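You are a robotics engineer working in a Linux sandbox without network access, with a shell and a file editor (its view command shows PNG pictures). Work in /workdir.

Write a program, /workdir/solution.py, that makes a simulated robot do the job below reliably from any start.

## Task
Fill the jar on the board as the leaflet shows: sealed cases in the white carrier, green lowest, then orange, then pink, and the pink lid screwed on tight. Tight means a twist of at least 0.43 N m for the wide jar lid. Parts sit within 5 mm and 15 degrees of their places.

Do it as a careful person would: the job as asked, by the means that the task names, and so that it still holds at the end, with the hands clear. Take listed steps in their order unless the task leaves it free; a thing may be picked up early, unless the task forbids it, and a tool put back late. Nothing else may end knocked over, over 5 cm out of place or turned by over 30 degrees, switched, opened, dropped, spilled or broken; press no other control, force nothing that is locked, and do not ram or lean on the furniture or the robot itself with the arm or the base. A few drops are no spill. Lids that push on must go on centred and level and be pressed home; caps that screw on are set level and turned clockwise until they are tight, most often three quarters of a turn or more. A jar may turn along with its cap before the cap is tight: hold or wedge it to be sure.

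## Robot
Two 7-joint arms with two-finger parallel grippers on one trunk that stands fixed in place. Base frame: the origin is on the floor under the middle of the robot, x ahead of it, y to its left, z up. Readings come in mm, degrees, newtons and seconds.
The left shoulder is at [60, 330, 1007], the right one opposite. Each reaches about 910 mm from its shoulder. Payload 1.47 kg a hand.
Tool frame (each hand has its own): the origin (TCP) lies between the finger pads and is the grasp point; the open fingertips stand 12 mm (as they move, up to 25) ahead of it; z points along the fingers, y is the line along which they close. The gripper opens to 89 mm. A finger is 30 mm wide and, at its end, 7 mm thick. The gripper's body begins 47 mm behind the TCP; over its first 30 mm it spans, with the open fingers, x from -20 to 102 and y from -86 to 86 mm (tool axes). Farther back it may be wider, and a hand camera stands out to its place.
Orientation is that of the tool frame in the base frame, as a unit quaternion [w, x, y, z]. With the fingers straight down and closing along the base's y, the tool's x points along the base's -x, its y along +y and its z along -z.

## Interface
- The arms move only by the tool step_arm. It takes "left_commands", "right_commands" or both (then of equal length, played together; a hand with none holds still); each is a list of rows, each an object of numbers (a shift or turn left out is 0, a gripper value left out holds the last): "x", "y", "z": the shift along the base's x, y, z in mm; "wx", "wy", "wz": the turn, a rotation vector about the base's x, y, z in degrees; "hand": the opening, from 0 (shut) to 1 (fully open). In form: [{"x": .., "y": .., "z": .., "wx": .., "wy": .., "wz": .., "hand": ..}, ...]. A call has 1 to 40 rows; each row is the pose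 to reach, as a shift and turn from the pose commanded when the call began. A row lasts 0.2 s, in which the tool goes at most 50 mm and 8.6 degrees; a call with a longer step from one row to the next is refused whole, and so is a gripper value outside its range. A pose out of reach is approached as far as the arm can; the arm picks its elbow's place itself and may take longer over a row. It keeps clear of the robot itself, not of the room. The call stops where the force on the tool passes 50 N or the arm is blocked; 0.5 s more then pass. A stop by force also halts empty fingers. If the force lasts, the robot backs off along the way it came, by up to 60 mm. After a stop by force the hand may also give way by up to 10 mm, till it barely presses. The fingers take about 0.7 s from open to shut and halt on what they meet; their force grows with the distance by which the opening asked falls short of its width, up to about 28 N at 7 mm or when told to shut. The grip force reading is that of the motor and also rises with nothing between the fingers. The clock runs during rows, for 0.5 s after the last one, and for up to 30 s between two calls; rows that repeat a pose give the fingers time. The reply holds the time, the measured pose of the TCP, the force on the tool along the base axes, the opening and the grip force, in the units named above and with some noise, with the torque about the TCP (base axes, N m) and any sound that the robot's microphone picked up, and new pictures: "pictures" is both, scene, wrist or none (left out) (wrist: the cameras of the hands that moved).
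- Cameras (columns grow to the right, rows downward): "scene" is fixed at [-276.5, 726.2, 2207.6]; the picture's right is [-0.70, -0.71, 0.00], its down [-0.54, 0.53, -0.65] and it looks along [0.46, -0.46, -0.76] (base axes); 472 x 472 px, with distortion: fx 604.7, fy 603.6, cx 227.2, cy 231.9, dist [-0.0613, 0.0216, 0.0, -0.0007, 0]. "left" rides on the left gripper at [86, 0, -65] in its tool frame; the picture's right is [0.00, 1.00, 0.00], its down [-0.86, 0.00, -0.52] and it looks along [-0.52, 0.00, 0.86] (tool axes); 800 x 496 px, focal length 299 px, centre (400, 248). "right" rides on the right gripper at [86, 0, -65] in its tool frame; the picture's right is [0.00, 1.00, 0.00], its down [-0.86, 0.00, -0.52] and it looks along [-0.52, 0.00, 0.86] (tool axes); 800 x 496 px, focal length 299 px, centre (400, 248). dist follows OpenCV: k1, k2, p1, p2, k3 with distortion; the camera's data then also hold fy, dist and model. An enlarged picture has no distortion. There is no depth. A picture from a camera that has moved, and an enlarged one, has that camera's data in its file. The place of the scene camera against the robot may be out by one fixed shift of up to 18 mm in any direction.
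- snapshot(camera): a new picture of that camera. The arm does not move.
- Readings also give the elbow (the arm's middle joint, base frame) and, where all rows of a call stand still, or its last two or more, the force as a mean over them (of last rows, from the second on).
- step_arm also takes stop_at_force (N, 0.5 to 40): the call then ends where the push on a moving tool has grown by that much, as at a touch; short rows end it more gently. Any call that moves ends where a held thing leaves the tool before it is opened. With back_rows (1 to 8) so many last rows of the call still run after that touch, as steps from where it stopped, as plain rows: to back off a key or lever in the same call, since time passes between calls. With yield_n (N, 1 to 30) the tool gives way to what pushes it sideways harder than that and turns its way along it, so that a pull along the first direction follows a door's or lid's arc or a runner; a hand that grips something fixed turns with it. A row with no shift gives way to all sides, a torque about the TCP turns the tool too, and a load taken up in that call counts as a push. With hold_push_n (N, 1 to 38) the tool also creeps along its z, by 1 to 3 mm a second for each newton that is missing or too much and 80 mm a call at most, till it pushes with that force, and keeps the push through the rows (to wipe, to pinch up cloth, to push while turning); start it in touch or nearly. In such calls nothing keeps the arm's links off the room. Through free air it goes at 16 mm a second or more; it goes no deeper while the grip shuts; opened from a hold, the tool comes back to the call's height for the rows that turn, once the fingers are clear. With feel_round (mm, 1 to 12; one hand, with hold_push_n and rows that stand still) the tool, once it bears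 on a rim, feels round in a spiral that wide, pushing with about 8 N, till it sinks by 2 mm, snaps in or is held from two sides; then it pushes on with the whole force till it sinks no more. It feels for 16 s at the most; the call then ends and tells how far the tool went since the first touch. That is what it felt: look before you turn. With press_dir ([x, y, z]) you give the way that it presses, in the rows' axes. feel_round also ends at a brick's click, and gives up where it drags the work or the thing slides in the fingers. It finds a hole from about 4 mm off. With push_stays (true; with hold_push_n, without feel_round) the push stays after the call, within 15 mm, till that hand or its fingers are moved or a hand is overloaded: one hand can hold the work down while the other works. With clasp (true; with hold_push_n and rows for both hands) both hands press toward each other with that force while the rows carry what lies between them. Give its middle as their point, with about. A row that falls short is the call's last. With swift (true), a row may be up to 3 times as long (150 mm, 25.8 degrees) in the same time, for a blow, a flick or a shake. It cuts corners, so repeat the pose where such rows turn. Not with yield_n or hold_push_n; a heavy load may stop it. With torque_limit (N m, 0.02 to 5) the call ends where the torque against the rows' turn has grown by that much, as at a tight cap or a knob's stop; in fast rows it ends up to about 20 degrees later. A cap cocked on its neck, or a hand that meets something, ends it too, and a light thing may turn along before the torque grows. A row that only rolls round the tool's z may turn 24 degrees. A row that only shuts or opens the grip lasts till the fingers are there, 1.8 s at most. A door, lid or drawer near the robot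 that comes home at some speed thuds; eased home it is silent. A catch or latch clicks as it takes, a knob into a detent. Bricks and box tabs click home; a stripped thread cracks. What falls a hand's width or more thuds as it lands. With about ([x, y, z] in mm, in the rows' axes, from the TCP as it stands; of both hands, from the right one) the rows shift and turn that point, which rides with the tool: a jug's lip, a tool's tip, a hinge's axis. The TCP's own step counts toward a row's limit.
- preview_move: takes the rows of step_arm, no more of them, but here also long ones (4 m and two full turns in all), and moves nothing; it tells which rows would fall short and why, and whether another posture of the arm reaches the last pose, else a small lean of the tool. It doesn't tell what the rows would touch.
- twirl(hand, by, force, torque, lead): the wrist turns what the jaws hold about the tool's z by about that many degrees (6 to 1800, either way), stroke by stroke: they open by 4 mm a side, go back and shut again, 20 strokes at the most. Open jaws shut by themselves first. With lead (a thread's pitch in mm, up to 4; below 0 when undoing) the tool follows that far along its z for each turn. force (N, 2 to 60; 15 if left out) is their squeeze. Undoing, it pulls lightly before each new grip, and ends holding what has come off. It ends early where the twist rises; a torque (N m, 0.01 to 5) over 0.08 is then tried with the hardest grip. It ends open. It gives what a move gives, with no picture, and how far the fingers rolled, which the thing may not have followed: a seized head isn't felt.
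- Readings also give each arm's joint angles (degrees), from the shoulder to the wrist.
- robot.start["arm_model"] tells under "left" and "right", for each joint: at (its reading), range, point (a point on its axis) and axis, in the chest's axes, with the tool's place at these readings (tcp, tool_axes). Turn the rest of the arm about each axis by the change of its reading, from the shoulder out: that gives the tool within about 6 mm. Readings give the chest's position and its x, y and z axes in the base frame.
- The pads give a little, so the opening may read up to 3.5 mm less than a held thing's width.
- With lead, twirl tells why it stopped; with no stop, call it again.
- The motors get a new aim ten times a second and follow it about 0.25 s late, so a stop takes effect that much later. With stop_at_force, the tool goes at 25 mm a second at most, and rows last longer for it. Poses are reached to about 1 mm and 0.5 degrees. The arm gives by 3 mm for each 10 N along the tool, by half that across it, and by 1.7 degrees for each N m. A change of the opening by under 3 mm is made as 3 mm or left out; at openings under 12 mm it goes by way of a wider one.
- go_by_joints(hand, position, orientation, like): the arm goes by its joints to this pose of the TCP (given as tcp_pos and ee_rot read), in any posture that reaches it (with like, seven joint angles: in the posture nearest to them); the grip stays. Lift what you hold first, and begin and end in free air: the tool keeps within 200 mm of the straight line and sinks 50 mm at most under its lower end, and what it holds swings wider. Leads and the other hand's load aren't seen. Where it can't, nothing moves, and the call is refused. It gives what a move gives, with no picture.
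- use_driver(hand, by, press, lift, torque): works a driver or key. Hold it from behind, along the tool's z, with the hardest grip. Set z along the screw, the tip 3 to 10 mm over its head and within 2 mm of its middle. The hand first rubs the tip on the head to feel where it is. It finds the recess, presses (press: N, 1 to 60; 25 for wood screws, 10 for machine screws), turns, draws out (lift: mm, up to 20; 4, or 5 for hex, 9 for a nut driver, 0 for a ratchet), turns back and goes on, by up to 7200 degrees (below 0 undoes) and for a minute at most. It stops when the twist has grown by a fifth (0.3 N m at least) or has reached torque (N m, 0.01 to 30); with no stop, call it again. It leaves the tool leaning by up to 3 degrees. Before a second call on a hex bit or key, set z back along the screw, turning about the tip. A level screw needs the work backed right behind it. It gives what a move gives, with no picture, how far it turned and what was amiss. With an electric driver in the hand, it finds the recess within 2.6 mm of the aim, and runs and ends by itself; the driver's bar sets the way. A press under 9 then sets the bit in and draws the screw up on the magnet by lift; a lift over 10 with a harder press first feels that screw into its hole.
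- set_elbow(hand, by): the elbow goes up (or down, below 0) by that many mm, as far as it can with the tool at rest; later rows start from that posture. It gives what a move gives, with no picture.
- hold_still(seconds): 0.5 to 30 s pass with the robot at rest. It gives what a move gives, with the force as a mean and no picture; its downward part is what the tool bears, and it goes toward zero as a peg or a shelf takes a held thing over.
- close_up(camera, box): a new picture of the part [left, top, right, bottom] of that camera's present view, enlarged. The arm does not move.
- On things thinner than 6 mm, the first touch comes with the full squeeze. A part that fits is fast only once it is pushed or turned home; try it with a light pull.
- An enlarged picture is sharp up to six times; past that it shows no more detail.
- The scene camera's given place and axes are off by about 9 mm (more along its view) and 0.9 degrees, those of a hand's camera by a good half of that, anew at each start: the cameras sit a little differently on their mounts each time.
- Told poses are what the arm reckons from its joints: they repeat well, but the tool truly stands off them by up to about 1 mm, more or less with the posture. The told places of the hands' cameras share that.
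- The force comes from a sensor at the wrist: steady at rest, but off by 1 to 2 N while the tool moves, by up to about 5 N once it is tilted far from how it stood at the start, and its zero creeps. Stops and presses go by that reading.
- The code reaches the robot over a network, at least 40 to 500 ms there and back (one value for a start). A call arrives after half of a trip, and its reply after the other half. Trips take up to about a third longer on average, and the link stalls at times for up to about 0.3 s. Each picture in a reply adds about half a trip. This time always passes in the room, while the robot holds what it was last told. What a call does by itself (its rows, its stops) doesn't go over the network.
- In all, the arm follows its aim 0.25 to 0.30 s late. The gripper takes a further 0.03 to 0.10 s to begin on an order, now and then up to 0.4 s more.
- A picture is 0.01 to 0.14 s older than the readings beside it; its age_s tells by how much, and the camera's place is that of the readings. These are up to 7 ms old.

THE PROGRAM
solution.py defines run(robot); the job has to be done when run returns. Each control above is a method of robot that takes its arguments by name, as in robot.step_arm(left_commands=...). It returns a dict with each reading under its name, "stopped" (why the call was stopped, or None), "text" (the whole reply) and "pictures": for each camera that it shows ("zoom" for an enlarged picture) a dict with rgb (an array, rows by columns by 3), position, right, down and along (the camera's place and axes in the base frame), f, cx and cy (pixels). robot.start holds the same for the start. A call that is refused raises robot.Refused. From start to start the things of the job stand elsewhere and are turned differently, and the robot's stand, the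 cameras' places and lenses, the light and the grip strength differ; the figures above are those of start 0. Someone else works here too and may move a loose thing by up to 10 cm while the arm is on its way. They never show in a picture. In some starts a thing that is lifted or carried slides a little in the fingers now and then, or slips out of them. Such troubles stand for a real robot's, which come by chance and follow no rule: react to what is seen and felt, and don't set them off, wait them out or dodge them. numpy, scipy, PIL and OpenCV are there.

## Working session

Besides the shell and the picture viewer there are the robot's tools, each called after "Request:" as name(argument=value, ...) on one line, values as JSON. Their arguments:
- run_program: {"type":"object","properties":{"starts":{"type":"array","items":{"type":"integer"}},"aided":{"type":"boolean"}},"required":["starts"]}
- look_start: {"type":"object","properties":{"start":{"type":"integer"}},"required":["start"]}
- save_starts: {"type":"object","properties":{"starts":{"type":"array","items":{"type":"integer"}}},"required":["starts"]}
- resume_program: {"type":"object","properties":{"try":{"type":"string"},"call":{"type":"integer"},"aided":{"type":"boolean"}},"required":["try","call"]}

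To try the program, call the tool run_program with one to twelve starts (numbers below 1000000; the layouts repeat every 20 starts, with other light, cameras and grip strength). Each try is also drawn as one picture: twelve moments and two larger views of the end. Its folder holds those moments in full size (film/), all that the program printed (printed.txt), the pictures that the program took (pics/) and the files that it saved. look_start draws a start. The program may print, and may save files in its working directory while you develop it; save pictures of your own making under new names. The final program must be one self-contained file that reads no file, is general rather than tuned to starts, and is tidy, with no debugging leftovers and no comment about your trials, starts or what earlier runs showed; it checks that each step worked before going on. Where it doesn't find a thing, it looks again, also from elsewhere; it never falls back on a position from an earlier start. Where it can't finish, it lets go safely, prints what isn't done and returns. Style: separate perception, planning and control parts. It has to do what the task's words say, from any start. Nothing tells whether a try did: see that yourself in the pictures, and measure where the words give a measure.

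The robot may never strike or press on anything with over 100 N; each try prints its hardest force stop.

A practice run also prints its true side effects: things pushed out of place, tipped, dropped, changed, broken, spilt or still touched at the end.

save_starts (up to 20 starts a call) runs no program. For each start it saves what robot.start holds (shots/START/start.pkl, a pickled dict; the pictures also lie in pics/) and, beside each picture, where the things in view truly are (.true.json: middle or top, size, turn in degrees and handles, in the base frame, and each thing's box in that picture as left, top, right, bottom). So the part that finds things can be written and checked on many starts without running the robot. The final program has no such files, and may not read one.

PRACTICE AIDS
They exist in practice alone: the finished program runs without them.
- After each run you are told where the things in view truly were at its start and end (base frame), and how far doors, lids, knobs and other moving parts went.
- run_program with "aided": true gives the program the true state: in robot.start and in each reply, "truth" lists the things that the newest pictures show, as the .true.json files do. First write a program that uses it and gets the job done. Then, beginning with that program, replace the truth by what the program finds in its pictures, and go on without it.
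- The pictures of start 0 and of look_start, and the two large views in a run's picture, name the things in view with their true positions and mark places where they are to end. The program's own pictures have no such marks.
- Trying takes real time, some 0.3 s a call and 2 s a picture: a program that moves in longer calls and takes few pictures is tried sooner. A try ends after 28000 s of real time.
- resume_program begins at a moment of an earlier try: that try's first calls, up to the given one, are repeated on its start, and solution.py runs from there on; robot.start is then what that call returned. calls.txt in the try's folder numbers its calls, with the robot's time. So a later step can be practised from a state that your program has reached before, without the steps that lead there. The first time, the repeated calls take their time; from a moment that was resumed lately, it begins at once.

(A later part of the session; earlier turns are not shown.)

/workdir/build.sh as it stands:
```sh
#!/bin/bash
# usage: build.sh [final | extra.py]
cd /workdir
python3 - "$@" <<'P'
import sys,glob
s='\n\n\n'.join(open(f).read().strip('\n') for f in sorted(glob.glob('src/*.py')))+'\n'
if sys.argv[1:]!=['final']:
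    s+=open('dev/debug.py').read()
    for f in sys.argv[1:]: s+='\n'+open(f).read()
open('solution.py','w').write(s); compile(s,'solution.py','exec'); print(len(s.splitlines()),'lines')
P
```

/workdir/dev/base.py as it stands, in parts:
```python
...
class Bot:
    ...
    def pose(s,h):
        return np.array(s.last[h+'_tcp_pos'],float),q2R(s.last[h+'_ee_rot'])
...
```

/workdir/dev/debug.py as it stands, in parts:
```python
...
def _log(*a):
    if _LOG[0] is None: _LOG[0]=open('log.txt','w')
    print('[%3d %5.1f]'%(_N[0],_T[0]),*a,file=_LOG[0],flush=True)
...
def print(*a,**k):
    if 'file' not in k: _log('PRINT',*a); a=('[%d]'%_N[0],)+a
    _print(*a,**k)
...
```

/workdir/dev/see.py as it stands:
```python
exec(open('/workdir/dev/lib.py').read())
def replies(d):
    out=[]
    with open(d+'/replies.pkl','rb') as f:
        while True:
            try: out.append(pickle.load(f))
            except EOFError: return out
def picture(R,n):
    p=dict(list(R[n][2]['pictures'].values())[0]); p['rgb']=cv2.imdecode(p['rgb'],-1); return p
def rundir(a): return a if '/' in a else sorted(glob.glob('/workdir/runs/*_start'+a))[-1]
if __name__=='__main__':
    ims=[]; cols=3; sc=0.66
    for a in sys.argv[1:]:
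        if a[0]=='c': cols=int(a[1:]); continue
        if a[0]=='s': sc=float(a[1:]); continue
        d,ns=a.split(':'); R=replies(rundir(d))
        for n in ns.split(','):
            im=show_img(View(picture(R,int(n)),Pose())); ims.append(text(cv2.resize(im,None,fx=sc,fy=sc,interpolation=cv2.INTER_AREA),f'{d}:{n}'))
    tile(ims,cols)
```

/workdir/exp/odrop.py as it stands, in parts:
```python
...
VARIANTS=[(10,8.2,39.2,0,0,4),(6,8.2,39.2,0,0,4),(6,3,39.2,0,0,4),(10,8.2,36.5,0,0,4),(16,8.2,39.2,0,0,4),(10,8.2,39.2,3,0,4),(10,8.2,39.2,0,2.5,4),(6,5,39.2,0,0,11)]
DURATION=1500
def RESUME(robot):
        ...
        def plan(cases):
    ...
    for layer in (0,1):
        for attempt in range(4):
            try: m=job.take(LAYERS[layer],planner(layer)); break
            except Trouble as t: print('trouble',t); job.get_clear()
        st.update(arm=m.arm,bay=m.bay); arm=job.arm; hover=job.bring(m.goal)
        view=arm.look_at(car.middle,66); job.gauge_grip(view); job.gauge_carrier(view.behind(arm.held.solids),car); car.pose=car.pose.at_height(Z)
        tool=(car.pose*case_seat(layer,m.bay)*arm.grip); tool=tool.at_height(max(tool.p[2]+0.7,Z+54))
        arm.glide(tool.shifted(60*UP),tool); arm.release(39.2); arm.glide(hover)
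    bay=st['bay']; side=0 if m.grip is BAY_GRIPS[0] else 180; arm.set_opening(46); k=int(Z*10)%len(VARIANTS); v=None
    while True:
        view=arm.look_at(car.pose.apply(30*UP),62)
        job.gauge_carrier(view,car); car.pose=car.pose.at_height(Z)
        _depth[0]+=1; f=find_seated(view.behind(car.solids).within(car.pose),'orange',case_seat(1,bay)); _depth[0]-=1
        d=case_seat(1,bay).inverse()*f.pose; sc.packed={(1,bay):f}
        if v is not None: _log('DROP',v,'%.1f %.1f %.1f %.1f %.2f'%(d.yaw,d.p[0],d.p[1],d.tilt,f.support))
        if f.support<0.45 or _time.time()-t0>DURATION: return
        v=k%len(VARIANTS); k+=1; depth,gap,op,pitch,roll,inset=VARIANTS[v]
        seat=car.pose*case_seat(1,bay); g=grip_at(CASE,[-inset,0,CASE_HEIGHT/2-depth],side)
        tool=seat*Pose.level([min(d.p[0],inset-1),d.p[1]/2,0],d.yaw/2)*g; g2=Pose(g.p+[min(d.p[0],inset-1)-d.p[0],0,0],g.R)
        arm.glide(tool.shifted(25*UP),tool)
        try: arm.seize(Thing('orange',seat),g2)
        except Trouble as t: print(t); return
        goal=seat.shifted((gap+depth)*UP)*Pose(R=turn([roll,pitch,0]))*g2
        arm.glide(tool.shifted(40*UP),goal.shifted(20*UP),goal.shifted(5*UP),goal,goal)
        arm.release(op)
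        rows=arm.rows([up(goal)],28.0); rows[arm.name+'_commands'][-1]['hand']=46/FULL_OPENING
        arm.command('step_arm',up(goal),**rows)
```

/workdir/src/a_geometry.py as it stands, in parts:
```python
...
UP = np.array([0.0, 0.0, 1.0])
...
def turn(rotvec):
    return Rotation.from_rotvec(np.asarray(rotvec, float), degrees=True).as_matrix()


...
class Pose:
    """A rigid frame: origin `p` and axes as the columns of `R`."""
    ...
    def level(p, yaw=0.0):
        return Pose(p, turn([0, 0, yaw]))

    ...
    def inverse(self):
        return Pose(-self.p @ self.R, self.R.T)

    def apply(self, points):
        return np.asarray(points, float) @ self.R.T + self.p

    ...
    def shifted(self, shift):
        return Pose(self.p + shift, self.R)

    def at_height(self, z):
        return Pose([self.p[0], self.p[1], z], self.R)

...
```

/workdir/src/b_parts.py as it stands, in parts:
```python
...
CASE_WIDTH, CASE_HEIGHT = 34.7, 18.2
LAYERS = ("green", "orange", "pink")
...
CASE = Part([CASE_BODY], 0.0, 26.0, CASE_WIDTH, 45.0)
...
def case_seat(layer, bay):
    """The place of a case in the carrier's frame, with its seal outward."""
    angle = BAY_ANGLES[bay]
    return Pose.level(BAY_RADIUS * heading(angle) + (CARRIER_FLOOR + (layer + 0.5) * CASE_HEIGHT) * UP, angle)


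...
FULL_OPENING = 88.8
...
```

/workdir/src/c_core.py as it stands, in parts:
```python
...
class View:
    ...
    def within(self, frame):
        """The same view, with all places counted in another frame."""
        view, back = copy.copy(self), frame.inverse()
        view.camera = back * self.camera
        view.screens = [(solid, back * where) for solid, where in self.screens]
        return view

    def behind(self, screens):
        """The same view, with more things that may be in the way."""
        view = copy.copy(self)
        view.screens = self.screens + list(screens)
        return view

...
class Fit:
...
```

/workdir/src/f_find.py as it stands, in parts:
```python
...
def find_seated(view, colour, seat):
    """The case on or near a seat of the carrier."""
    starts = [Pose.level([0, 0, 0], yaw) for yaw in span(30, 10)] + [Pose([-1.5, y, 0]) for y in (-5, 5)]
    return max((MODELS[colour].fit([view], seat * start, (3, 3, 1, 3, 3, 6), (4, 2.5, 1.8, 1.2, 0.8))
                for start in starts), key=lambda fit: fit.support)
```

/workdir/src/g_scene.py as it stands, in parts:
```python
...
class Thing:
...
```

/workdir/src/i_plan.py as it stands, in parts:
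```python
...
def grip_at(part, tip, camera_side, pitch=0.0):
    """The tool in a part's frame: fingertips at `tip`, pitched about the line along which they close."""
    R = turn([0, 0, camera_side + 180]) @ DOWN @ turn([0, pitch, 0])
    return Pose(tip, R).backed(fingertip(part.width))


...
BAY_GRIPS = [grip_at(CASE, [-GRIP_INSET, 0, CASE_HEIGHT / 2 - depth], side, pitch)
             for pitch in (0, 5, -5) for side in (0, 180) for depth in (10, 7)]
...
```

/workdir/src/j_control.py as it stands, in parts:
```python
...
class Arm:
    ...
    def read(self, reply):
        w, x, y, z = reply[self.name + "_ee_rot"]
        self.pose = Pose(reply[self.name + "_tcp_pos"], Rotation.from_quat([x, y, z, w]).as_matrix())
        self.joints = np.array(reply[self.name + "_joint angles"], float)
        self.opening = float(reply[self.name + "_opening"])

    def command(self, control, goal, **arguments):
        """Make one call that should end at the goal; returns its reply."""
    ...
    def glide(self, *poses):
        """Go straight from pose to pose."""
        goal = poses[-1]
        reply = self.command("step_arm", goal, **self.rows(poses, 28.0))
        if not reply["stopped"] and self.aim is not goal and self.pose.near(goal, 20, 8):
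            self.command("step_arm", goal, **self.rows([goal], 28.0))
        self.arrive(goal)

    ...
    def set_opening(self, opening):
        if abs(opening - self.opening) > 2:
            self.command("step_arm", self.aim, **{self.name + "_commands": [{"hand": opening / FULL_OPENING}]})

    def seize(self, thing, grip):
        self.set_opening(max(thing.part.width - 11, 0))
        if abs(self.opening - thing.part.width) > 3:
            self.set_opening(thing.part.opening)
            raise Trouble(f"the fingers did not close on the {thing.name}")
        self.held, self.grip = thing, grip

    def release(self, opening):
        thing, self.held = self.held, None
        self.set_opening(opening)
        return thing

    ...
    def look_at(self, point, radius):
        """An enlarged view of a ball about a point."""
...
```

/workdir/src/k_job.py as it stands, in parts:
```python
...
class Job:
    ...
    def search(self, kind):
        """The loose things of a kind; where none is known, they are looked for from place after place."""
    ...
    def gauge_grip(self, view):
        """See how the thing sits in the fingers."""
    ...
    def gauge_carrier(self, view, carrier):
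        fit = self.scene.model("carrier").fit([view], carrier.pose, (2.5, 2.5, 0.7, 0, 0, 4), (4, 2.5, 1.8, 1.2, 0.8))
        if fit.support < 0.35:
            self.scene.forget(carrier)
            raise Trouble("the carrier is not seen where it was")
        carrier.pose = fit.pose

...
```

```bash
cd /workdir; cat > /tmp/mv.py <<'P'
import re,glob,sys,numpy as np
exec(open('/workdir/dev/lib.py').read())
rows=[]
for d in sorted(glob.glob('/workdir/runs/%s_start*'%sys.argv[1])):
    L=[l for l in open(d+'/log.txt') if 'drift' not in l]
    for i,l in enumerate(L):
        if 'plan case_move' in l and "'bay', " in l:
            m=re.search(r"\('(\w+)', '(\w+)'.*'grip', (.*?), 'bay', (\w+)",l); plan=m.groups()
        if 'BAYS' in l and "fit ['carrier']" in L[i-1] and 'step' in L[i-2] and 'touch' in L[i-4]:
            mv=np.array(re.search(r'moved \[(.*)\]',L[i-1])[1].split(),float); yaw=float(re.search(r'yaw (\S+)',L[i-1])[1])
            b=int(plan[3]); m=re.search(r'\| %d: (\S+)° (\S+) (\S+)'%b,l)
            if not m: continue
            loc=mv[:3]@turn([0,0,yaw+120*b])
            g=[x for x in L[i-10:i] if "fit ['%s']"%plan[1] in x][-1]; gm=np.array(re.search(r'moved \[(.*)\]',g)[1].split(),float)
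            rows.append((plan[1],d[-3:],plan[0][0],plan[2],b,*map(float,m.groups()),loc[0],loc[1],mv[5],gm[2],gm[3],gm[4]))
for c in('green','orange','pink'):
    R=[r for r in rows if r[0]==c]; A=np.array([r[5:] for r in R]); print(c,len(R),'yaw,x,y | carrier dx dy dyaw: mean',A.mean(0)[:6],'sd',A.std(0)[:6])
for r in rows:
    if r[0]=='orange': print(*r[1:5],np.array(r[5:]).round(1))
P
python3 /tmp/mv.py 020
```

```text
green 30 yaw,x,y | carrier dx dy dyaw: mean [ 0.08  0.24 -0.12  0.24 -0.02  0.12] sd [3.7  1.15 0.77 0.28 0.37 0.33]
orange 30 yaw,x,y | carrier dx dy dyaw: mean [2.   0.52 0.09 0.13 0.   0.04] sd [6.63 1.71 2.08 0.28 0.21 0.28]
pink 24 yaw,x,y | carrier dx dy dyaw: mean [-0.12  0.66  0.04  0.12  0.09  0.03] sd [0.34 0.8  0.48 0.24 0.18 0.18]
300 l 0 0 [ 2.9  2.1  0.2  0.1  0.5 -0.3 -0.4  0.  -0.3]
300 l 2 1 [-1.  -1.3 -0.9  0.   0.1 -0.1 -1.   0.1  0.6]
300 l 10 2 [-1.1 -0.8  0.8  0.   0.  -0.1 -1.1  0.1  1.4]
301 l 0 0 [ 1.3 -2.7 -5.4  0.2 -0.  -0.1  0.6  0.1 -0.2]
301 l 0 1 [ 1.8 -1.6  2.   0.5 -0.1  0.4  1.1  0.5 -0.7]
301 l 0 2 [ 2.9  0.4 -0.3 -0.2  0.3 -0.  -0.3 -0.1 -0.8]
302 l 0 0 [ 0.2  1.1 -0.1  0.  -0.2  0.   0.2  0.  -0.2]
302 l 0 1 [-3.1  0.7  0.9 -0.   0.1  0.   0.6 -0.1 -0.4]
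302 l 0 2 [-5.6 -0.8  2.9  0.1 -0.   0.   1.2  0.  -0.6]
303 l 0 0 [-2.6  3.2  0.3 -0.2 -0.1  0.5 -0.3 -0.4 -0.5]
303 l 0 1 [ 5.4 -0.7  4.6 -0.  -0.2  0.4 -0.6  0.  -0.1]
303 l 4 2 [ 3.5  1.3 -0.6  0.   0.  -0.   1.1  0.4 -1. ]
304 l 0 0 [-3.8  0.9  1.3 -0.3  0.2 -0.3  0.1 -0.1 -0.5]
304 l 0 1 [ 1.9 -1.   3.1  0.5 -0.1  0.1  0.8  0.5 -0.3]
304 l 0 2 [-4.9  2.7  0.7  0.3  0.2  0.   0.8 -0.5 -1.2]
305 l 0 0 [-0.3  0.2  1.  -0.1  0.3 -0.1  5.2 -0.3  0. ]
305 l 0 1 [ 5.5 -0.8 -1.5  0.2 -0.2  0.2  0.6  0.2 -0.4]
305 l 2 2 [-7.4 -1.1 -2.2 -0.1 -0.3 -0.2 -0.2  0.   0.5]
306 l 0 0 [-2.4 -0.8 -3.2 -0.1 -0.1  0.1  0.5 -0.1 -0.5]
306 l 1 1 [ 1.7 -1.3  2.4  0.7 -0.2  0.5 -0.4 -0.  -0.7]
306 r 0 2 [12.1  2.8 -0.8  0.1 -0.  -0.   0.4  0.3 -0.7]
307 l 0 0 [ 4.4 -0.3 -2.8  0.2  0.3  0.3  0.  -0.  -0.2]
307 l 1 1 [ 3.3 -1.1  2.7  0.4  0.   0.1 -0.7  0.1 -0.3]
307 r 0 2 [10.4  0.  -0.3  0.3 -0.2  0.  -0.7 -0.   0.5]
308 r 0 0 [-4.9  0.7  1.7 -0.1 -0.   0.   0.6 -0.3 -0.3]
308 r 0 1 [ 0.   2.9 -0.   0.8  0.4  0.5  0.4 -0.  -0.2]
308 r 0 2 [ 8.8  2.2  0.2  0.2  0.   0.   0.  -0.  -0.5]
309 r 0 0 [ 0.1  2.3 -0.5 -0.1 -0.1 -0.1 -0.4 -0.1 -0.3]
309 r 1 1 [28.2  4.1 -3.  -0.2 -0.2  0.2 -0.2 -0.4 -0.7]
309 l 2 2 [ 2.6  2.4 -0.4  0.6 -0.4 -0.9 -0.1 -0.1  0.7]
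```

```bash
cd /workdir; cat > dev/odrops.py <<'P'
import sys,glob,re,numpy as np
np.set_printoptions(precision=1,suppress=True,linewidth=200)
R=[]
for a in sys.argv[1:]:
  for d in sorted(glob.glob('/workdir/runs/%s_start*'%a)):
    L=[l for l in open(d+'/log.txt') if 'drift' not in l]; n=0
    for i,l in enumerate(L):
        if ' DROP ' in l:
            mv=np.array(re.search(r'moved \[(.*)\]',L[i-1])[1].split(),float)
            R.append(list(map(float,l.split('DROP')[1].split()))[:6]+[np.hypot(*mv[:2]),mv[5]]); n+=1
    print(d[-3:],n,end='; ')
print(); R=np.array(R); print('carrier moved >0.8: %.0f%%'%(100*np.mean(R[:,6]>0.8)))
R=R[(R[:,6]<0.8)]
for v in sorted(set(R[:,0])):
    r=R[R[:,0]==v]; y=np.sort(np.abs(r[:,1])); o=np.sort(np.hypot(r[:,2],r[:,3]))
    print(int(v),len(r),'yaw rms %.1f'%np.sqrt((y**2).mean()),y[-3:],'x %.1f±%.1f'%(r[:,2].mean(),r[:,2].std()),'y %.1f±%.1f'%(r[:,3].mean(),r[:,3].std()),'off rms %.1f'%np.sqrt((o**2).mean()),o[-5:],'>3.3|11: %.0f%%'%(100*np.mean((np.hypot(r[:,2],r[:,3])>3.3)|(abs(r[:,1])>11))))
P
python3 dev/odrops.py 021; python3 dev/see.py 325:118,113 321:161 326:299,293,287 c3 s0.6
```

```text
321 19; 322 0; 324 34; 325 12; 326 43; 329 0; 341 49; 344 49; 
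carrier moved >0.8: 17%
0 23 yaw rms 1.9 [2.6 2.8 6.2] x -0.7±0.8 y 2.8±2.4 off rms 3.8 [5.3 5.5 5.8 5.8 5.9] >3.3|11: 48%
1 22 yaw rms 2.2 [4.  4.1 5.4] x -0.2±0.7 y 1.0±2.1 off rms 2.4 [3.3 3.3 3.4 4.2 5. ] >3.3|11: 18%
2 21 yaw rms 3.2 [ 2.9  3.7 12.3] x 0.2±1.1 y 0.8±1.8 off rms 2.3 [2.8 2.9 3.6 3.8 3.9] >3.3|11: 14%
3 27 yaw rms 8.9 [12.5 21.8 28.7] x 0.5±1.5 y 0.6±3.2 off rms 3.6 [4.4 5.2 5.8 6.3 7.7] >3.3|11: 52%
4 19 yaw rms 6.1 [ 6.7  9.1 22.1] x 0.1±1.5 y 1.1±3.8 off rms 4.2 [5.  5.4 5.9 7.4 9.2] >3.3|11: 47%
5 17 yaw rms 4.0 [ 3.9  6.1 12.4] x -0.5±1.2 y 1.7±2.0 off rms 3.0 [3.8 3.8 4.  4.1 5. ] >3.3|11: 47%
6 19 yaw rms 2.3 [4.3 5.1 5.6] x -0.6±0.9 y 2.3±2.2 off rms 3.3 [4.9 5.  5.2 5.3 5.5] >3.3|11: 42%
7 22 yaw rms 2.2 [3.7 4.4 4.5] x -0.5±0.9 y 1.4±2.6 off rms 3.2 [3.5 3.6 5.3 5.8 6.3] >3.3|11: 27%Traceback (most recent call last):
  File "/workdir/dev/see.py", line 18, in <module>
    im=show_img(View(picture(R,int(n)),Pose())); ims.append(text(cv2.resize(im,None,fx=sc,fy=sc,interpolation=cv2.INTER_AREA),f'{d}:{n}'))
                     ~~~~~~~^^^^^^^^^^
  File "/workdir/dev/see.py", line 9, in picture
    p=dict(list(R[n][2]['pictures'].values())[0]); p['rgb']=cv2.imdecode(p['rgb'],-1); return p
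           ~~~~~~~~~~~~~~~~~~~~~~~~~~~~~~~~~~^^^
IndexError: list index out of range
```

View /tmp/a.png

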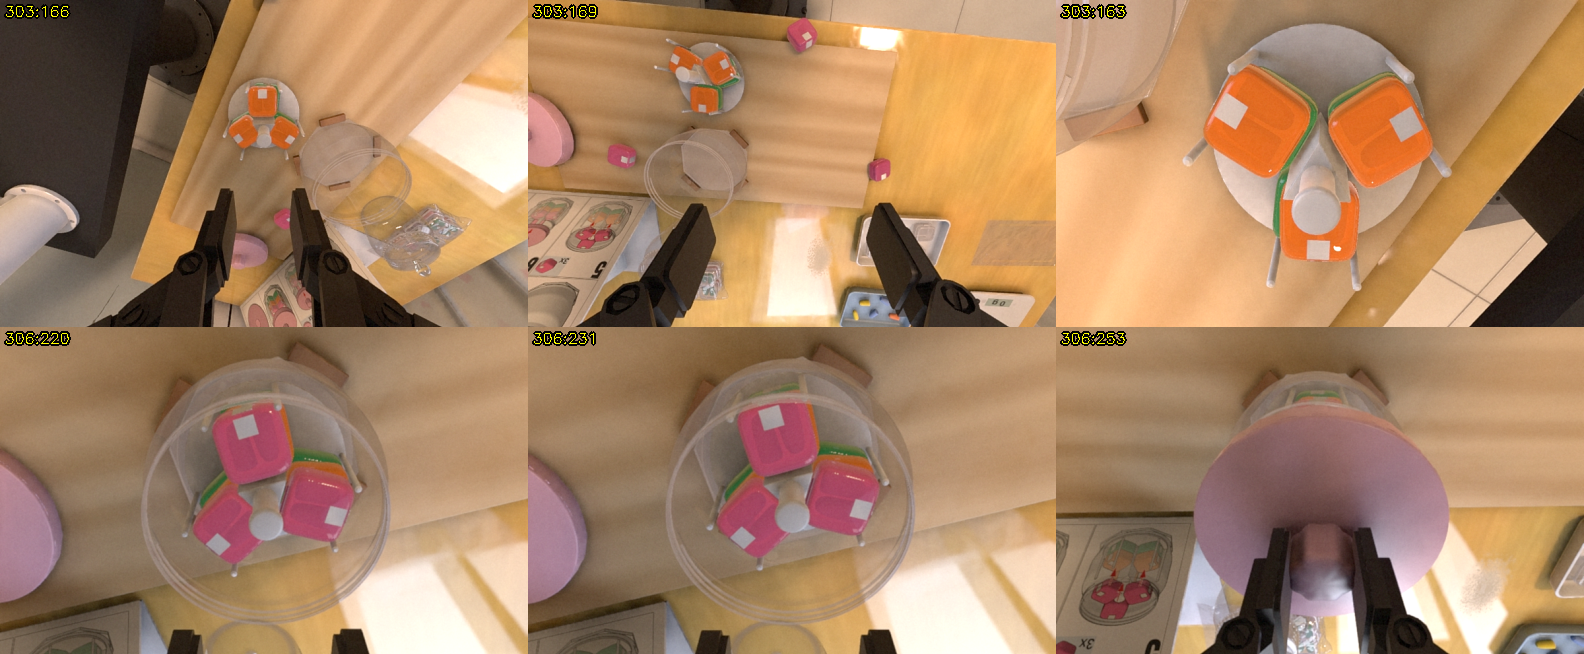

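```bash
cd /workdir; python3 - <<'P'
s=open('exp/odrop.py').read()
import re
s=re.sub(r'VARIANTS=.*','VARIANTS=[(10,8.2,39.2,0,0,4),(10,13,50,0,0,4),(6,8.2,39.2,0,0,4),(6,13,50,0,0,4),(4.5,8.2,39.2,0,0,4),(4.5,11,46,0,0,4),(6,10.4,44,0,0,4),(10,13,65,0,0,4)]',s)
s=s.replace("DURATION=1500","DURATION=1700").replace("        arm.release(op)\n","        arm.release(op)\n").replace("        arm.glide(tool.shifted(40*UP),goal.shifted(20*UP),goal.shifted(5*UP),goal,goal)\n","        try: arm.glide(tool.shifted(40*UP),goal.shifted(20*UP),goal.shifted(5*UP),goal,goal)\n        except Trouble as t: print(t); return\n")
open('exp/odrop.py','w').write(s)
P
./build.sh exp/odrop.py
```

```text
2040 lines
```

Request:
run_program(starts=[361,364,365,366,381,386], aided=true)

```text
start 361: the program ran to its end; ended at 231 s after 119 calls; force stops 0; side effects: none; picture: runs/022_start361/film.png
truly, at the start (base frame, mm): case carrier middle [455.0, -40.0, 805.0], turned -60.0 degrees; sealed case middle [536.0, 83.0, 770.0], turned -18.0 degrees; sealed case middle [678.0, 139.0, 764.0], turned 89.0 degrees; sealed case middle [484.0, -239.0, 770.0], turned -163.0 degrees; sealed case middle [603.0, 219.0, 770.0], turned -123.0 degrees; sealed case middle [445.0, 198.0, 770.0], turned -145.0 degrees; sealed case middle [384.0, -243.0, 767.0], turned -71.0 degrees; sealed case middle [509.0, 191.0, 770.0], turned 110.0 degrees; sealed case middle [472.0, -169.0, 770.0], turned -30.0 degrees; sealed case middle [650.0, 57.0, 770.0], turned 81.0 degrees; wide jar lid middle [585.0, -225.0, 782.0], turned -90.0 degrees; jar board middle [527.0, -40.0, 759.0], turned -90.0 degrees; wide jar middle [587.0, -40.0, 810.0], turned -90.0 degrees; jar lid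 middle [755.0, -98.0, 859.0], turned -160.0 degrees; knobbed jar middle [755.0, -98.0, 800.0], turned -160.0 degrees; jar leaflet middle [770.0, -375.0, 883.0], turned -90.0 degrees
truly, at the end (base frame, mm): case carrier middle [445.0, -44.0, 805.0], turned -55.0 degrees; sealed case middle [419.0, -46.0, 774.0], turned -85.0 degrees; sealed case middle [678.0, 139.0, 764.0], turned 89.0 degrees; sealed case middle [484.0, -239.0, 770.0], turned -163.0 degrees; sealed case middle [603.0, 219.0, 770.0], turned -123.0 degrees; sealed case middle [418.0, -42.0, 792.0], turned -92.0 degrees; sealed case middle [383.0, -243.0, 767.0], turned -71.0 degrees; sealed case middle [509.0, 191.0, 770.0], turned 110.0 degrees; sealed case middle [472.0, -169.0, 770.0], turned -30.0 degrees; sealed case middle [650.0, 57.0, 770.0], turned 81.0 degrees; wide jar lid middle [585.0, -225.0, 782.0], turned -90.0 degrees; jar board middle [527.0, -40.0, 759.0], turned -90.0 degrees; wide jar middle [587.0, -40.0, 810.0], turned -90.0 degrees; jar lid middle [755.0, -98.0, 859.0], turned -160.0 degrees; knobbed jar middle [755.0, -98.0, 800.0], turned -160.0 degrees; case lid middle [844.0, -63.0, 784.0], turned to -0.0 degrees (shut 0.0, open 170.0)
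truly, parts that move: case lid turns from 0 (shut) to 170 (open) degrees: -0 at the start, -0 to -0 on the way, -0 at the end; case lid turns from 0 (shut) to 170 (open) degrees: -0 at the start, -0 to -0 on the way, -0 at the end; case lid turns from 0 (shut) to 170 (open) degrees: -0 at the start, -0 to -0 on the way, -0 at the end
Traceback (most recent call last):
  File "solution.py", line 1986, in run
    if 'RESUME' in globals(): RESUME(robot)
                              ~~~~~~^^^^^^^
  File "solution.py", line 2024, in RESUME
    job.gauge_carrier(view,car); car.pose=car.pose.at_height(Z)
    ~~~~~~~~~~~~~~~~~^^^^^^^^^^
  File "solution.py", line 1548, in gauge_carrier
    raise Trouble("the carrier is not seen where it was")
<run_path>.Trouble: the carrier is not seen where it was

calls 119 robot s 229.6 real s 486

start 364: the program ran to its end; ended at 829 s after 503 calls; force stops 0; side effects: none; picture: runs/022_start364/film.png
truly, at the start (base frame, mm): case carrier middle [355.0, 10.0, 805.0], turned -60.0 degrees; sealed case middle [509.0, 283.0, 770.0], turned -47.0 degrees; sealed case middle [334.0, 245.0, 770.0], turned -110.0 degrees; sealed case middle [283.0, -188.0, 766.0], turned -34.0 degrees; sealed case middle [444.0, 238.0, 770.0], turned -63.0 degrees; sealed case middle [448.0, 155.0, 770.0], turned -158.0 degrees; sealed case middle [305.0, -265.0, 770.0], turned 141.0 degrees; sealed case middle [506.0, 182.0, 770.0], turned -96.0 degrees; sealed case middle [377.0, -243.0, 770.0], turned -113.0 degrees; sealed case middle [309.0, 188.0, 770.0], turned 94.0 degrees; wide jar lid middle [485.0, -175.0, 782.0], turned -90.0 degrees; wide jar middle [487.0, 10.0, 810.0], turned -90.0 degrees; jar leaflet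 middle [670.0, -325.0, 883.0], turned -90.0 degrees; jar lid middle [655.0, -48.0, 859.0], turned -160.0 degrees; jar board middle [427.0, 10.0, 759.0], turned -90.0 degrees; knobbed jar middle [655.0, -48.0, 800.0], turned -160.0 degrees
truly, at the end (base frame, mm): case carrier middle [360.0, 5.0, 805.0], turned -55.0 degrees; sealed case middle [509.0, 283.0, 770.0], turned -47.0 degrees; sealed case middle [333.0, 6.0, 774.0], turned -89.0 degrees; sealed case middle [282.0, -188.0, 766.0], turned -33.0 degrees; sealed case middle [444.0, 238.0, 770.0], turned -63.0 degrees; sealed case middle [335.0, 1.0, 792.0], turned -87.0 degrees; sealed case middle [305.0, -265.0, 770.0], turned 141.0 degrees; sealed case middle [506.0, 182.0, 770.0], turned -96.0 degrees; sealed case middle [377.0, -243.0, 770.0], turned -113.0 degrees; sealed case middle [309.0, 188.0, 770.0], turned 94.0 degrees; wide jar lid middle [485.0, -175.0, 782.0], turned -90.0 degrees; jar board middle [427.0, 10.0, 759.0], turned -90.0 degrees; wide jar middle [487.0, 10.0, 810.0], turned -90.0 degrees; jar lid middle [655.0, -48.0, 859.0], turned -160.0 degrees; knobbed jar middle [655.0, -48.0, 800.0], turned -160.0 degrees; case lid middle [744.0, -13.0, 784.0], turned to -0.0 degrees (shut 0.0, open 170.0)
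truly, parts that move: case lid turns from 0 (shut) to 170 (open) degrees: -0 at the start, -0 to -0 on the way, -0 at the end; case lid turns from 0 (shut) to 170 (open) degrees: -0 at the start, -0 to -0 on the way, -0 at the end; case lid turns from 0 (shut) to 170 (open) degrees: -0 at the start, -0 to -0 on the way, -0 at the end; case lid turns from 0 (shut) to 170 (open) degrees: -0 at the start, -0 to -0 on the way, -0 at the end
calls 503 robot s 828.0 real s 1758

start 365: the program ran to its end; ended at 796 s after 546 calls; force stops 0; side effects: none; picture: runs/022_start365/film.png
truly, at the start (base frame, mm): case carrier middle [305.0, 60.0, 805.0], turned -60.0 degrees; sealed case middle [496.0, 310.0, 770.0], turned 92.0 degrees; sealed case middle [476.0, 174.0, 770.0], turned -82.0 degrees; sealed case middle [478.0, -43.0, 770.0], turned -89.0 degrees; sealed case middle [284.0, 215.0, 770.0], turned -141.0 degrees; sealed case middle [414.0, 215.0, 770.0], turned -5.0 degrees; sealed case middle [282.0, -201.0, 770.0], turned 58.0 degrees; sealed case middle [378.0, 339.0, 770.0], turned 78.0 degrees; sealed case middle [318.0, -100.0, 770.0], turned 67.0 degrees; sealed case middle [343.0, 192.0, 770.0], turned 1.0 degrees; wide jar lid middle [419.0, -226.0, 781.0], turned -116.0 degrees; wide jar middle [437.0, 60.0, 810.0], turned -90.0 degrees; jar board middle [377.0, 60.0, 759.0], turned -90.0 degrees; jar lid middle [605.0, 2.0, 859.0], turned -160.0 degrees; jar leaflet middle [620.0, -275.0, 883.0], turned -90.0 degrees; knobbed jar middle [605.0, 2.0, 800.0], turned -160.0 degrees
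truly, at the end (base frame, mm): case carrier middle [303.0, 65.0, 805.0], turned -70.0 degrees; sealed case middle [277.0, 72.0, 774.0], turned -97.0 degrees; sealed case middle [476.0, 174.0, 770.0], turned -82.0 degrees; sealed case middle [478.0, -43.0, 770.0], turned -89.0 degrees; sealed case middle [276.0, 70.0, 792.0], turned -99.0 degrees; sealed case middle [414.0, 215.0, 770.0], turned -5.0 degrees; sealed case middle [282.0, -201.0, 770.0], turned 58.0 degrees; sealed case middle [378.0, 339.0, 770.0], turned 78.0 degrees; sealed case middle [318.0, -100.0, 770.0], turned 67.0 degrees; sealed case middle [343.0, 192.0, 770.0], turned 1.0 degrees; wide jar lid middle [419.0, -226.0, 781.0], turned -116.0 degrees; jar board middle [377.0, 60.0, 759.0], turned -90.0 degrees; wide jar middle [437.0, 60.0, 810.0], turned -90.0 degrees; jar lid middle [605.0, 2.0, 859.0], turned -160.0 degrees; knobbed jar middle [605.0, 2.0, 800.0], turned -160.0 degrees; case lid middle [694.0, 37.0, 784.0], turned to -0.0 degrees (shut 0.0, open 170.0)
truly, parts that move: case lid turns from 0 (shut) to 170 (open) degrees: -0 at the start, -0 to -0 on the way, -0 at the end; case lid turns from 0 (shut) to 170 (open) degrees: -0 at the start, -0 to -0 on the way, -0 at the end; case lid turns from 0 (shut) to 170 (open) degrees: -0 at the start, -0 to -0 on the way, -0 at the end
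calls 546 robot s 795.6 real s 1757

start 366: the program ran to its end; ended at 386 s after 239 calls; force stops 0; side effects: none; picture: runs/022_start366/film.png
truly, at the start (base frame, mm): case carrier middle [355.0, 10.0, 805.0], turned -60.0 degrees; sealed case middle [499.0, 302.0, 765.0], turned -90.0 degrees; sealed case middle [523.0, 110.0, 770.0], turned 36.0 degrees; sealed case middle [304.0, -170.0, 770.0], turned 15.0 degrees; sealed case middle [295.0, -115.0, 770.0], turned -175.0 degrees; sealed case middle [315.0, 192.0, 770.0], turned 104.0 degrees; sealed case middle [361.0, -266.0, 770.0], turned -4.0 degrees; sealed case middle [551.0, 261.0, 770.0], turned 1.0 degrees; sealed case middle [352.0, -100.0, 770.0], turned -98.0 degrees; sealed case middle [466.0, 109.0, 770.0], turned 176.0 degrees; wide jar lid middle [476.0, -195.0, 782.0], turned 82.0 degrees; wide jar middle [487.0, 10.0, 810.0], turned -90.0 degrees; jar lid middle [655.0, -48.0, 859.0], turned -160.0 degrees; jar board middle [427.0, 10.0, 759.0], turned -90.0 degrees; knobbed jar middle [655.0, -48.0, 800.0], turned -160.0 degrees; case lid middle [744.0, -13.0, 784.0], turned to -0.0 degrees (shut 0.0, open 170.0)
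truly, at the end (base frame, mm): case carrier middle [356.0, 10.0, 805.0], turned -59.0 degrees; sealed case middle [499.0, 302.0, 765.0], turned -90.0 degrees; sealed case middle [523.0, 110.0, 770.0], turned 36.0 degrees; sealed case middle [328.0, 11.0, 774.0], turned -86.0 degrees; sealed case middle [326.0, 6.0, 792.0], turned -39.0 degrees; sealed case middle [315.0, 192.0, 770.0], turned 104.0 degrees; sealed case middle [361.0, -266.0, 770.0], turned -4.0 degrees; sealed case middle [551.0, 261.0, 770.0], turned 1.0 degrees; sealed case middle [352.0, -100.0, 770.0], turned -98.0 degrees; sealed case middle [466.0, 109.0, 770.0], turned 176.0 degrees; wide jar lid middle [476.0, -195.0, 782.0], turned 82.0 degrees; jar board middle [427.0, 10.0, 759.0], turned -90.0 degrees; wide jar middle [487.0, 10.0, 810.0], turned -90.0 degrees; jar lid middle [655.0, -48.0, 859.0], turned -160.0 degrees; knobbed jar middle [655.0, -48.0, 800.0], turned -160.0 degrees; case lid middle [744.0, -13.0, 784.0], turned to -0.0 degrees (shut 0.0, open 170.0)
truly, parts that move: case lid turns from 0 (shut) to 170 (open) degrees: -0 at the start, -0 to -0 on the way, -0 at the end
calls 239 robot s 385.5 real s 855

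start 381: the program ran to its end; ended at 64 s after 26 calls; force stops 0; side effects: none; picture: runs/022_start381/film.png
truly, at the start (base frame, mm): case carrier middle [455.0, -40.0, 805.0], turned -60.0 degrees; sealed case middle [536.0, 83.0, 770.0], turned -18.0 degrees; sealed case middle [678.0, 139.0, 764.0], turned 89.0 degrees; sealed case middle [484.0, -239.0, 770.0], turned -163.0 degrees; sealed case middle [603.0, 219.0, 770.0], turned -123.0 degrees; sealed case middle [445.0, 198.0, 770.0], turned -145.0 degrees; sealed case middle [384.0, -243.0, 767.0], turned -71.0 degrees; sealed case middle [509.0, 191.0, 770.0], turned 110.0 degrees; sealed case middle [472.0, -169.0, 770.0], turned -30.0 degrees; sealed case middle [650.0, 57.0, 770.0], turned 81.0 degrees; wide jar lid middle [585.0, -225.0, 782.0], turned -90.0 degrees; jar board middle [527.0, -40.0, 759.0], turned -90.0 degrees; wide jar middle [587.0, -40.0, 810.0], turned -90.0 degrees; case lid middle [703.0, 292.0, 769.0], turned to -0.0 degrees (shut 0.0, open 170.0); jar lid middle [755.0, -98.0, 859.0], turned -160.0 degrees; spare case middle [703.0, 292.0, 759.0], turned -96.0 degrees
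truly, at the end (base frame, mm): case carrier middle [455.0, -40.0, 805.0], turned -60.0 degrees; sealed case middle [550.0, 180.0, 770.0], turned -118.0 degrees; sealed case middle [678.0, 139.0, 764.0], turned 89.0 degrees; sealed case middle [484.0, -239.0, 770.0], turned -163.0 degrees; sealed case middle [603.0, 219.0, 770.0], turned -123.0 degrees; sealed case middle [445.0, 198.0, 770.0], turned -145.0 degrees; sealed case middle [384.0, -243.0, 767.0], turned -71.0 degrees; sealed case middle [509.0, 191.0, 770.0], turned 110.0 degrees; sealed case middle [472.0, -169.0, 770.0], turned -30.0 degrees; sealed case middle [650.0, 57.0, 770.0], turned 81.0 degrees; wide jar lid middle [585.0, -225.0, 782.0], turned -90.0 degrees; jar board middle [527.0, -40.0, 759.0], turned -90.0 degrees; wide jar middle [587.0, -40.0, 810.0], turned -90.0 degrees; jar lid middle [755.0, -98.0, 859.0], turned -160.0 degrees; knobbed jar middle [755.0, -98.0, 800.0], turned -160.0 degrees; case lid middle [703.0, 292.0, 769.0], turned to -0.0 degrees (shut 0.0, open 170.0)
truly, parts that move: case lid turns from 0 (shut) to 170 (open) degrees: -0 at the start, -0 to -0 on the way, -0 at the end; ceiling light switch turns from -6 (shut) to 6 (open) degrees: -6 at the start, -6 to -6 on the way, -6 at the end
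g
    self.command("go_by_joints", goal, hand=self.name, position=goal.p.tolist(), orientation=[w, x, y, z],
    ~~~~~~~~~~~~^^^^^^^^^^^^^^^^^^^^^^^^^^^^^^^^^^^^^^^^^^^^^^^^^^^^^^^^^^^^^^^^^^^^^^^^^^^^^^^^^^^^^^^^^^
                 like=joints.tolist())
                 ^^^^^^^^^^^^^^^^^^^^^
  File "solution.py", line 1883, in _command
    try: return _cmd(self,control,goal,**kw)
                ~~~~^^^^^^^^^^^^^^^^^^^^^^^^
  File "solution.py", line 1311, in command
    raise Trouble(f"the {lost.name} slipped out of the fingers")
<run_path>.Trouble: the green case slipped out of the fingers

calls 26 robot s 63.5 real s 141

start 386: the program ran to its end; ended at 130 s after 80 calls; force stops 0; side effects: none; picture: runs/022_start386/film.png
truly, at the start (base frame, mm): case carrier middle [355.0, 10.0, 805.0], turned -60.0 degrees; sealed case middle [499.0, 302.0, 765.0], turned -90.0 degrees; sealed case middle [523.0, 110.0, 770.0], turned 36.0 degrees; sealed case middle [304.0, -170.0, 770.0], turned 15.0 degrees; sealed case middle [295.0, -115.0, 770.0], turned -175.0 degrees; sealed case middle [315.0, 192.0, 770.0], turned 104.0 degrees; sealed case middle [361.0, -266.0, 770.0], turned -4.0 degrees; sealed case middle [551.0, 261.0, 770.0], turned 1.0 degrees; sealed case middle [352.0, -100.0, 770.0], turned -98.0 degrees; sealed case middle [466.0, 109.0, 770.0], turned 176.0 degrees; wide jar lid middle [476.0, -195.0, 782.0], turned 82.0 degrees; wide jar middle [487.0, 10.0, 810.0], turned -90.0 degrees; jar board middle [427.0, 10.0, 759.0], turned -90.0 degrees; jar lid middle [655.0, -48.0, 859.0], turned -160.0 degrees; jar leaflet middle [670.0, -325.0, 883.0], turned -90.0 degrees; knobbed jar middle [655.0, -48.0, 800.0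], turned -160.0 degrees
truly, at the end (base frame, mm): case carrier middle [357.0, 12.0, 805.0], turned -60.0 degrees; sealed case middle [499.0, 302.0, 765.0], turned -90.0 degrees; sealed case middle [523.0, 110.0, 770.0], turned 36.0 degrees; sealed case middle [330.0, 15.0, 774.0], turned -88.0 degrees; sealed case middle [331.0, 16.0, 792.0], turned -91.0 degrees; sealed case middle [315.0, 192.0, 770.0], turned 104.0 degrees; sealed case middle [361.0, -266.0, 770.0], turned -4.0 degrees; sealed case middle [551.0, 261.0, 770.0], turned 1.0 degrees; sealed case middle [352.0, -100.0, 770.0], turned -98.0 degrees; sealed case middle [466.0, 109.0, 770.0], turned 176.0 degrees; wide jar lid middle [476.0, -195.0, 782.0], turned 82.0 degrees; jar board middle [427.0, 10.0, 759.0], turned -90.0 degrees; wide jar middle [487.0, 10.0, 810.0], turned -90.0 degrees; jar lid middle [655.0, -48.0, 859.0], turned -160.0 degrees; knobbed jar middle [655.0, -48.0, 800.0], turned -160.0 degrees; earplug middle [736.0, -11.0, 758.0], turned -81.0 degrees
truly, parts that move: case lid turns from 0 (shut) to 170 (open) degrees: -0 at the start, -0 to -0 on the way, -0 at the end
[80] the fingers did not close on the orange case
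calls 80 robot s 129.9 real s 312
```

```bash
cd /workdir; python3 dev/odrops.py 022
```

```text
361 11; 364 76; 365 83; 366 32; 381 0; 386 5; 
carrier moved >0.8: 8%
0 23 yaw rms 4.9 [ 8.7  9.1 17.3] x 0.1±1.3 y 1.7±2.0 off rms 2.9 [3.8 4.  4.5 4.6 4.8] >3.3|11: 39%
1 23 yaw rms 5.5 [ 6.4  7.4 20.1] x 0.1±1.2 y 2.3±1.6 off rms 3.0 [4.  4.4 4.7 4.9 5.2] >3.3|11: 39%
2 24 yaw rms 3.1 [4.4 5.6 9.8] x 0.1±1.1 y 1.1±2.1 off rms 2.6 [3.2 4.4 4.5 4.6 5.2] >3.3|11: 17%
3 21 yaw rms 7.6 [ 5.7 10.2 30.8] x 0.1±1.0 y 0.8±2.3 off rms 2.7 [3.4 4.2 4.4 4.5 4.6] >3.3|11: 29%
4 23 yaw rms 2.0 [2.6 5.2 5.6] x -0.5±0.7 y 1.8±2.2 off rms 3.0 [4.4 4.5 4.7 4.7 5.2] >3.3|11: 39%
5 25 yaw rms 2.0 [3.3 4.2 4.4] x -0.3±1.0 y 1.4±2.6 off rms 3.1 [4.2 4.4 4.6 5.6 5.8] >3.3|11: 36%
6 26 yaw rms 2.7 [4.8 5.6 7.4] x -0.1±1.4 y 1.0±2.2 off rms 2.8 [3.5 4.4 4.8 5.  7.2] >3.3|11: 23%
7 25 yaw rms 3.5 [ 4.9  8.2 10.3] x 0.1±1.3 y 1.2±3.0 off rms 3.5 [5.4 5.4 5.5 5.9 6.3] >3.3|11: 40%
```

```bash
cd /workdir; python3 - <<'P'
s=open('exp/odrop.py').read()
a=s.index("    bay=st['bay']")
s=s[:a]+'''    bay=st['bay']; side=0 if m.grip is BAY_GRIPS[0] else 180; arm.set_opening(50); rng=np.random.default_rng(int(Z*100)); v=None; fails=0
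    def seen(view,layer):
        job.gauge_carrier(view,car); car.pose=car.pose.at_height(Z)
        _depth[0]+=1; f=find_seated(view.behind(car.solids).within(car.pose),LAYERS[layer],case_seat(layer,bay)); _depth[0]-=1
        return f,case_seat(layer,bay).inverse()*f.pose
    while True:
        sc.packed={(1,bay):Fit(case_seat(1,bay),1)}
        f,d=seen(arm.look_at(car.pose.apply(30*UP),62),1)
        if v is not None: _log('DROP %.1f %.1f %.1f  %.1f %.1f %.1f %.2f  %.1f %.1f %.1f %.2f'%(*v,e.yaw,*e.p[:2],fg.support,d.yaw,*d.p[:2],f.support))
        if f.support<0.45 or _time.time()-t0>DURATION: return
        seat=car.pose*case_seat(1,bay); g=grip_at(CASE,[-4,0,CASE_HEIGHT/2-8.5],side); x=min(d.p[0],2.5)
        tool=seat*Pose.level([x,d.p[1]*0.7,0],d.yaw*0.7)*g; g2=Pose(g.p+[x-d.p[0],0,0],g.R)
        arm.glide(tool.shifted(25*UP),tool)
        try:
            arm.seize(Thing('orange',seat),g2); arm.glide(tool.shifted(30*UP),up(seat*g))
            view=arm.look_at(car.pose.apply(50*UP),70); job.gauge_grip(view)
            sc.packed={(0,bay):Fit(case_seat(0,bay),1)}; fg,e=seen(view.behind(arm.held.solids),0)
            v=rng.uniform(-13,13),rng.uniform(-1.2,0.8),rng.uniform(-1.3,1.3)
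            goal=car.pose*case_seat(1,bay)*Pose.level([v[1],v[2],16.7],v[0])*arm.grip
            arm.glide(goal.shifted(30*UP),goal.shifted(5*UP),goal,goal)
        except Trouble as t:
            print(t); fails+=1; v=None
            if fails>3 or arm.held: return
            arm.set_opening(50); arm.glide(up(tool)); continue
        arm.release(40)
        rows=arm.rows([up(seat*g)],28.0); rows[arm.name+'_commands'][-1]['hand']=50/FULL_OPENING
        arm.command('step_arm',up(seat*g),**rows)
'''
s=s.replace("DURATION=1700","DURATION=3000")
open('exp/odrop2.py','w').write(s)
P
./build.sh exp/odrop2.py
```

```text
2047 lines
```

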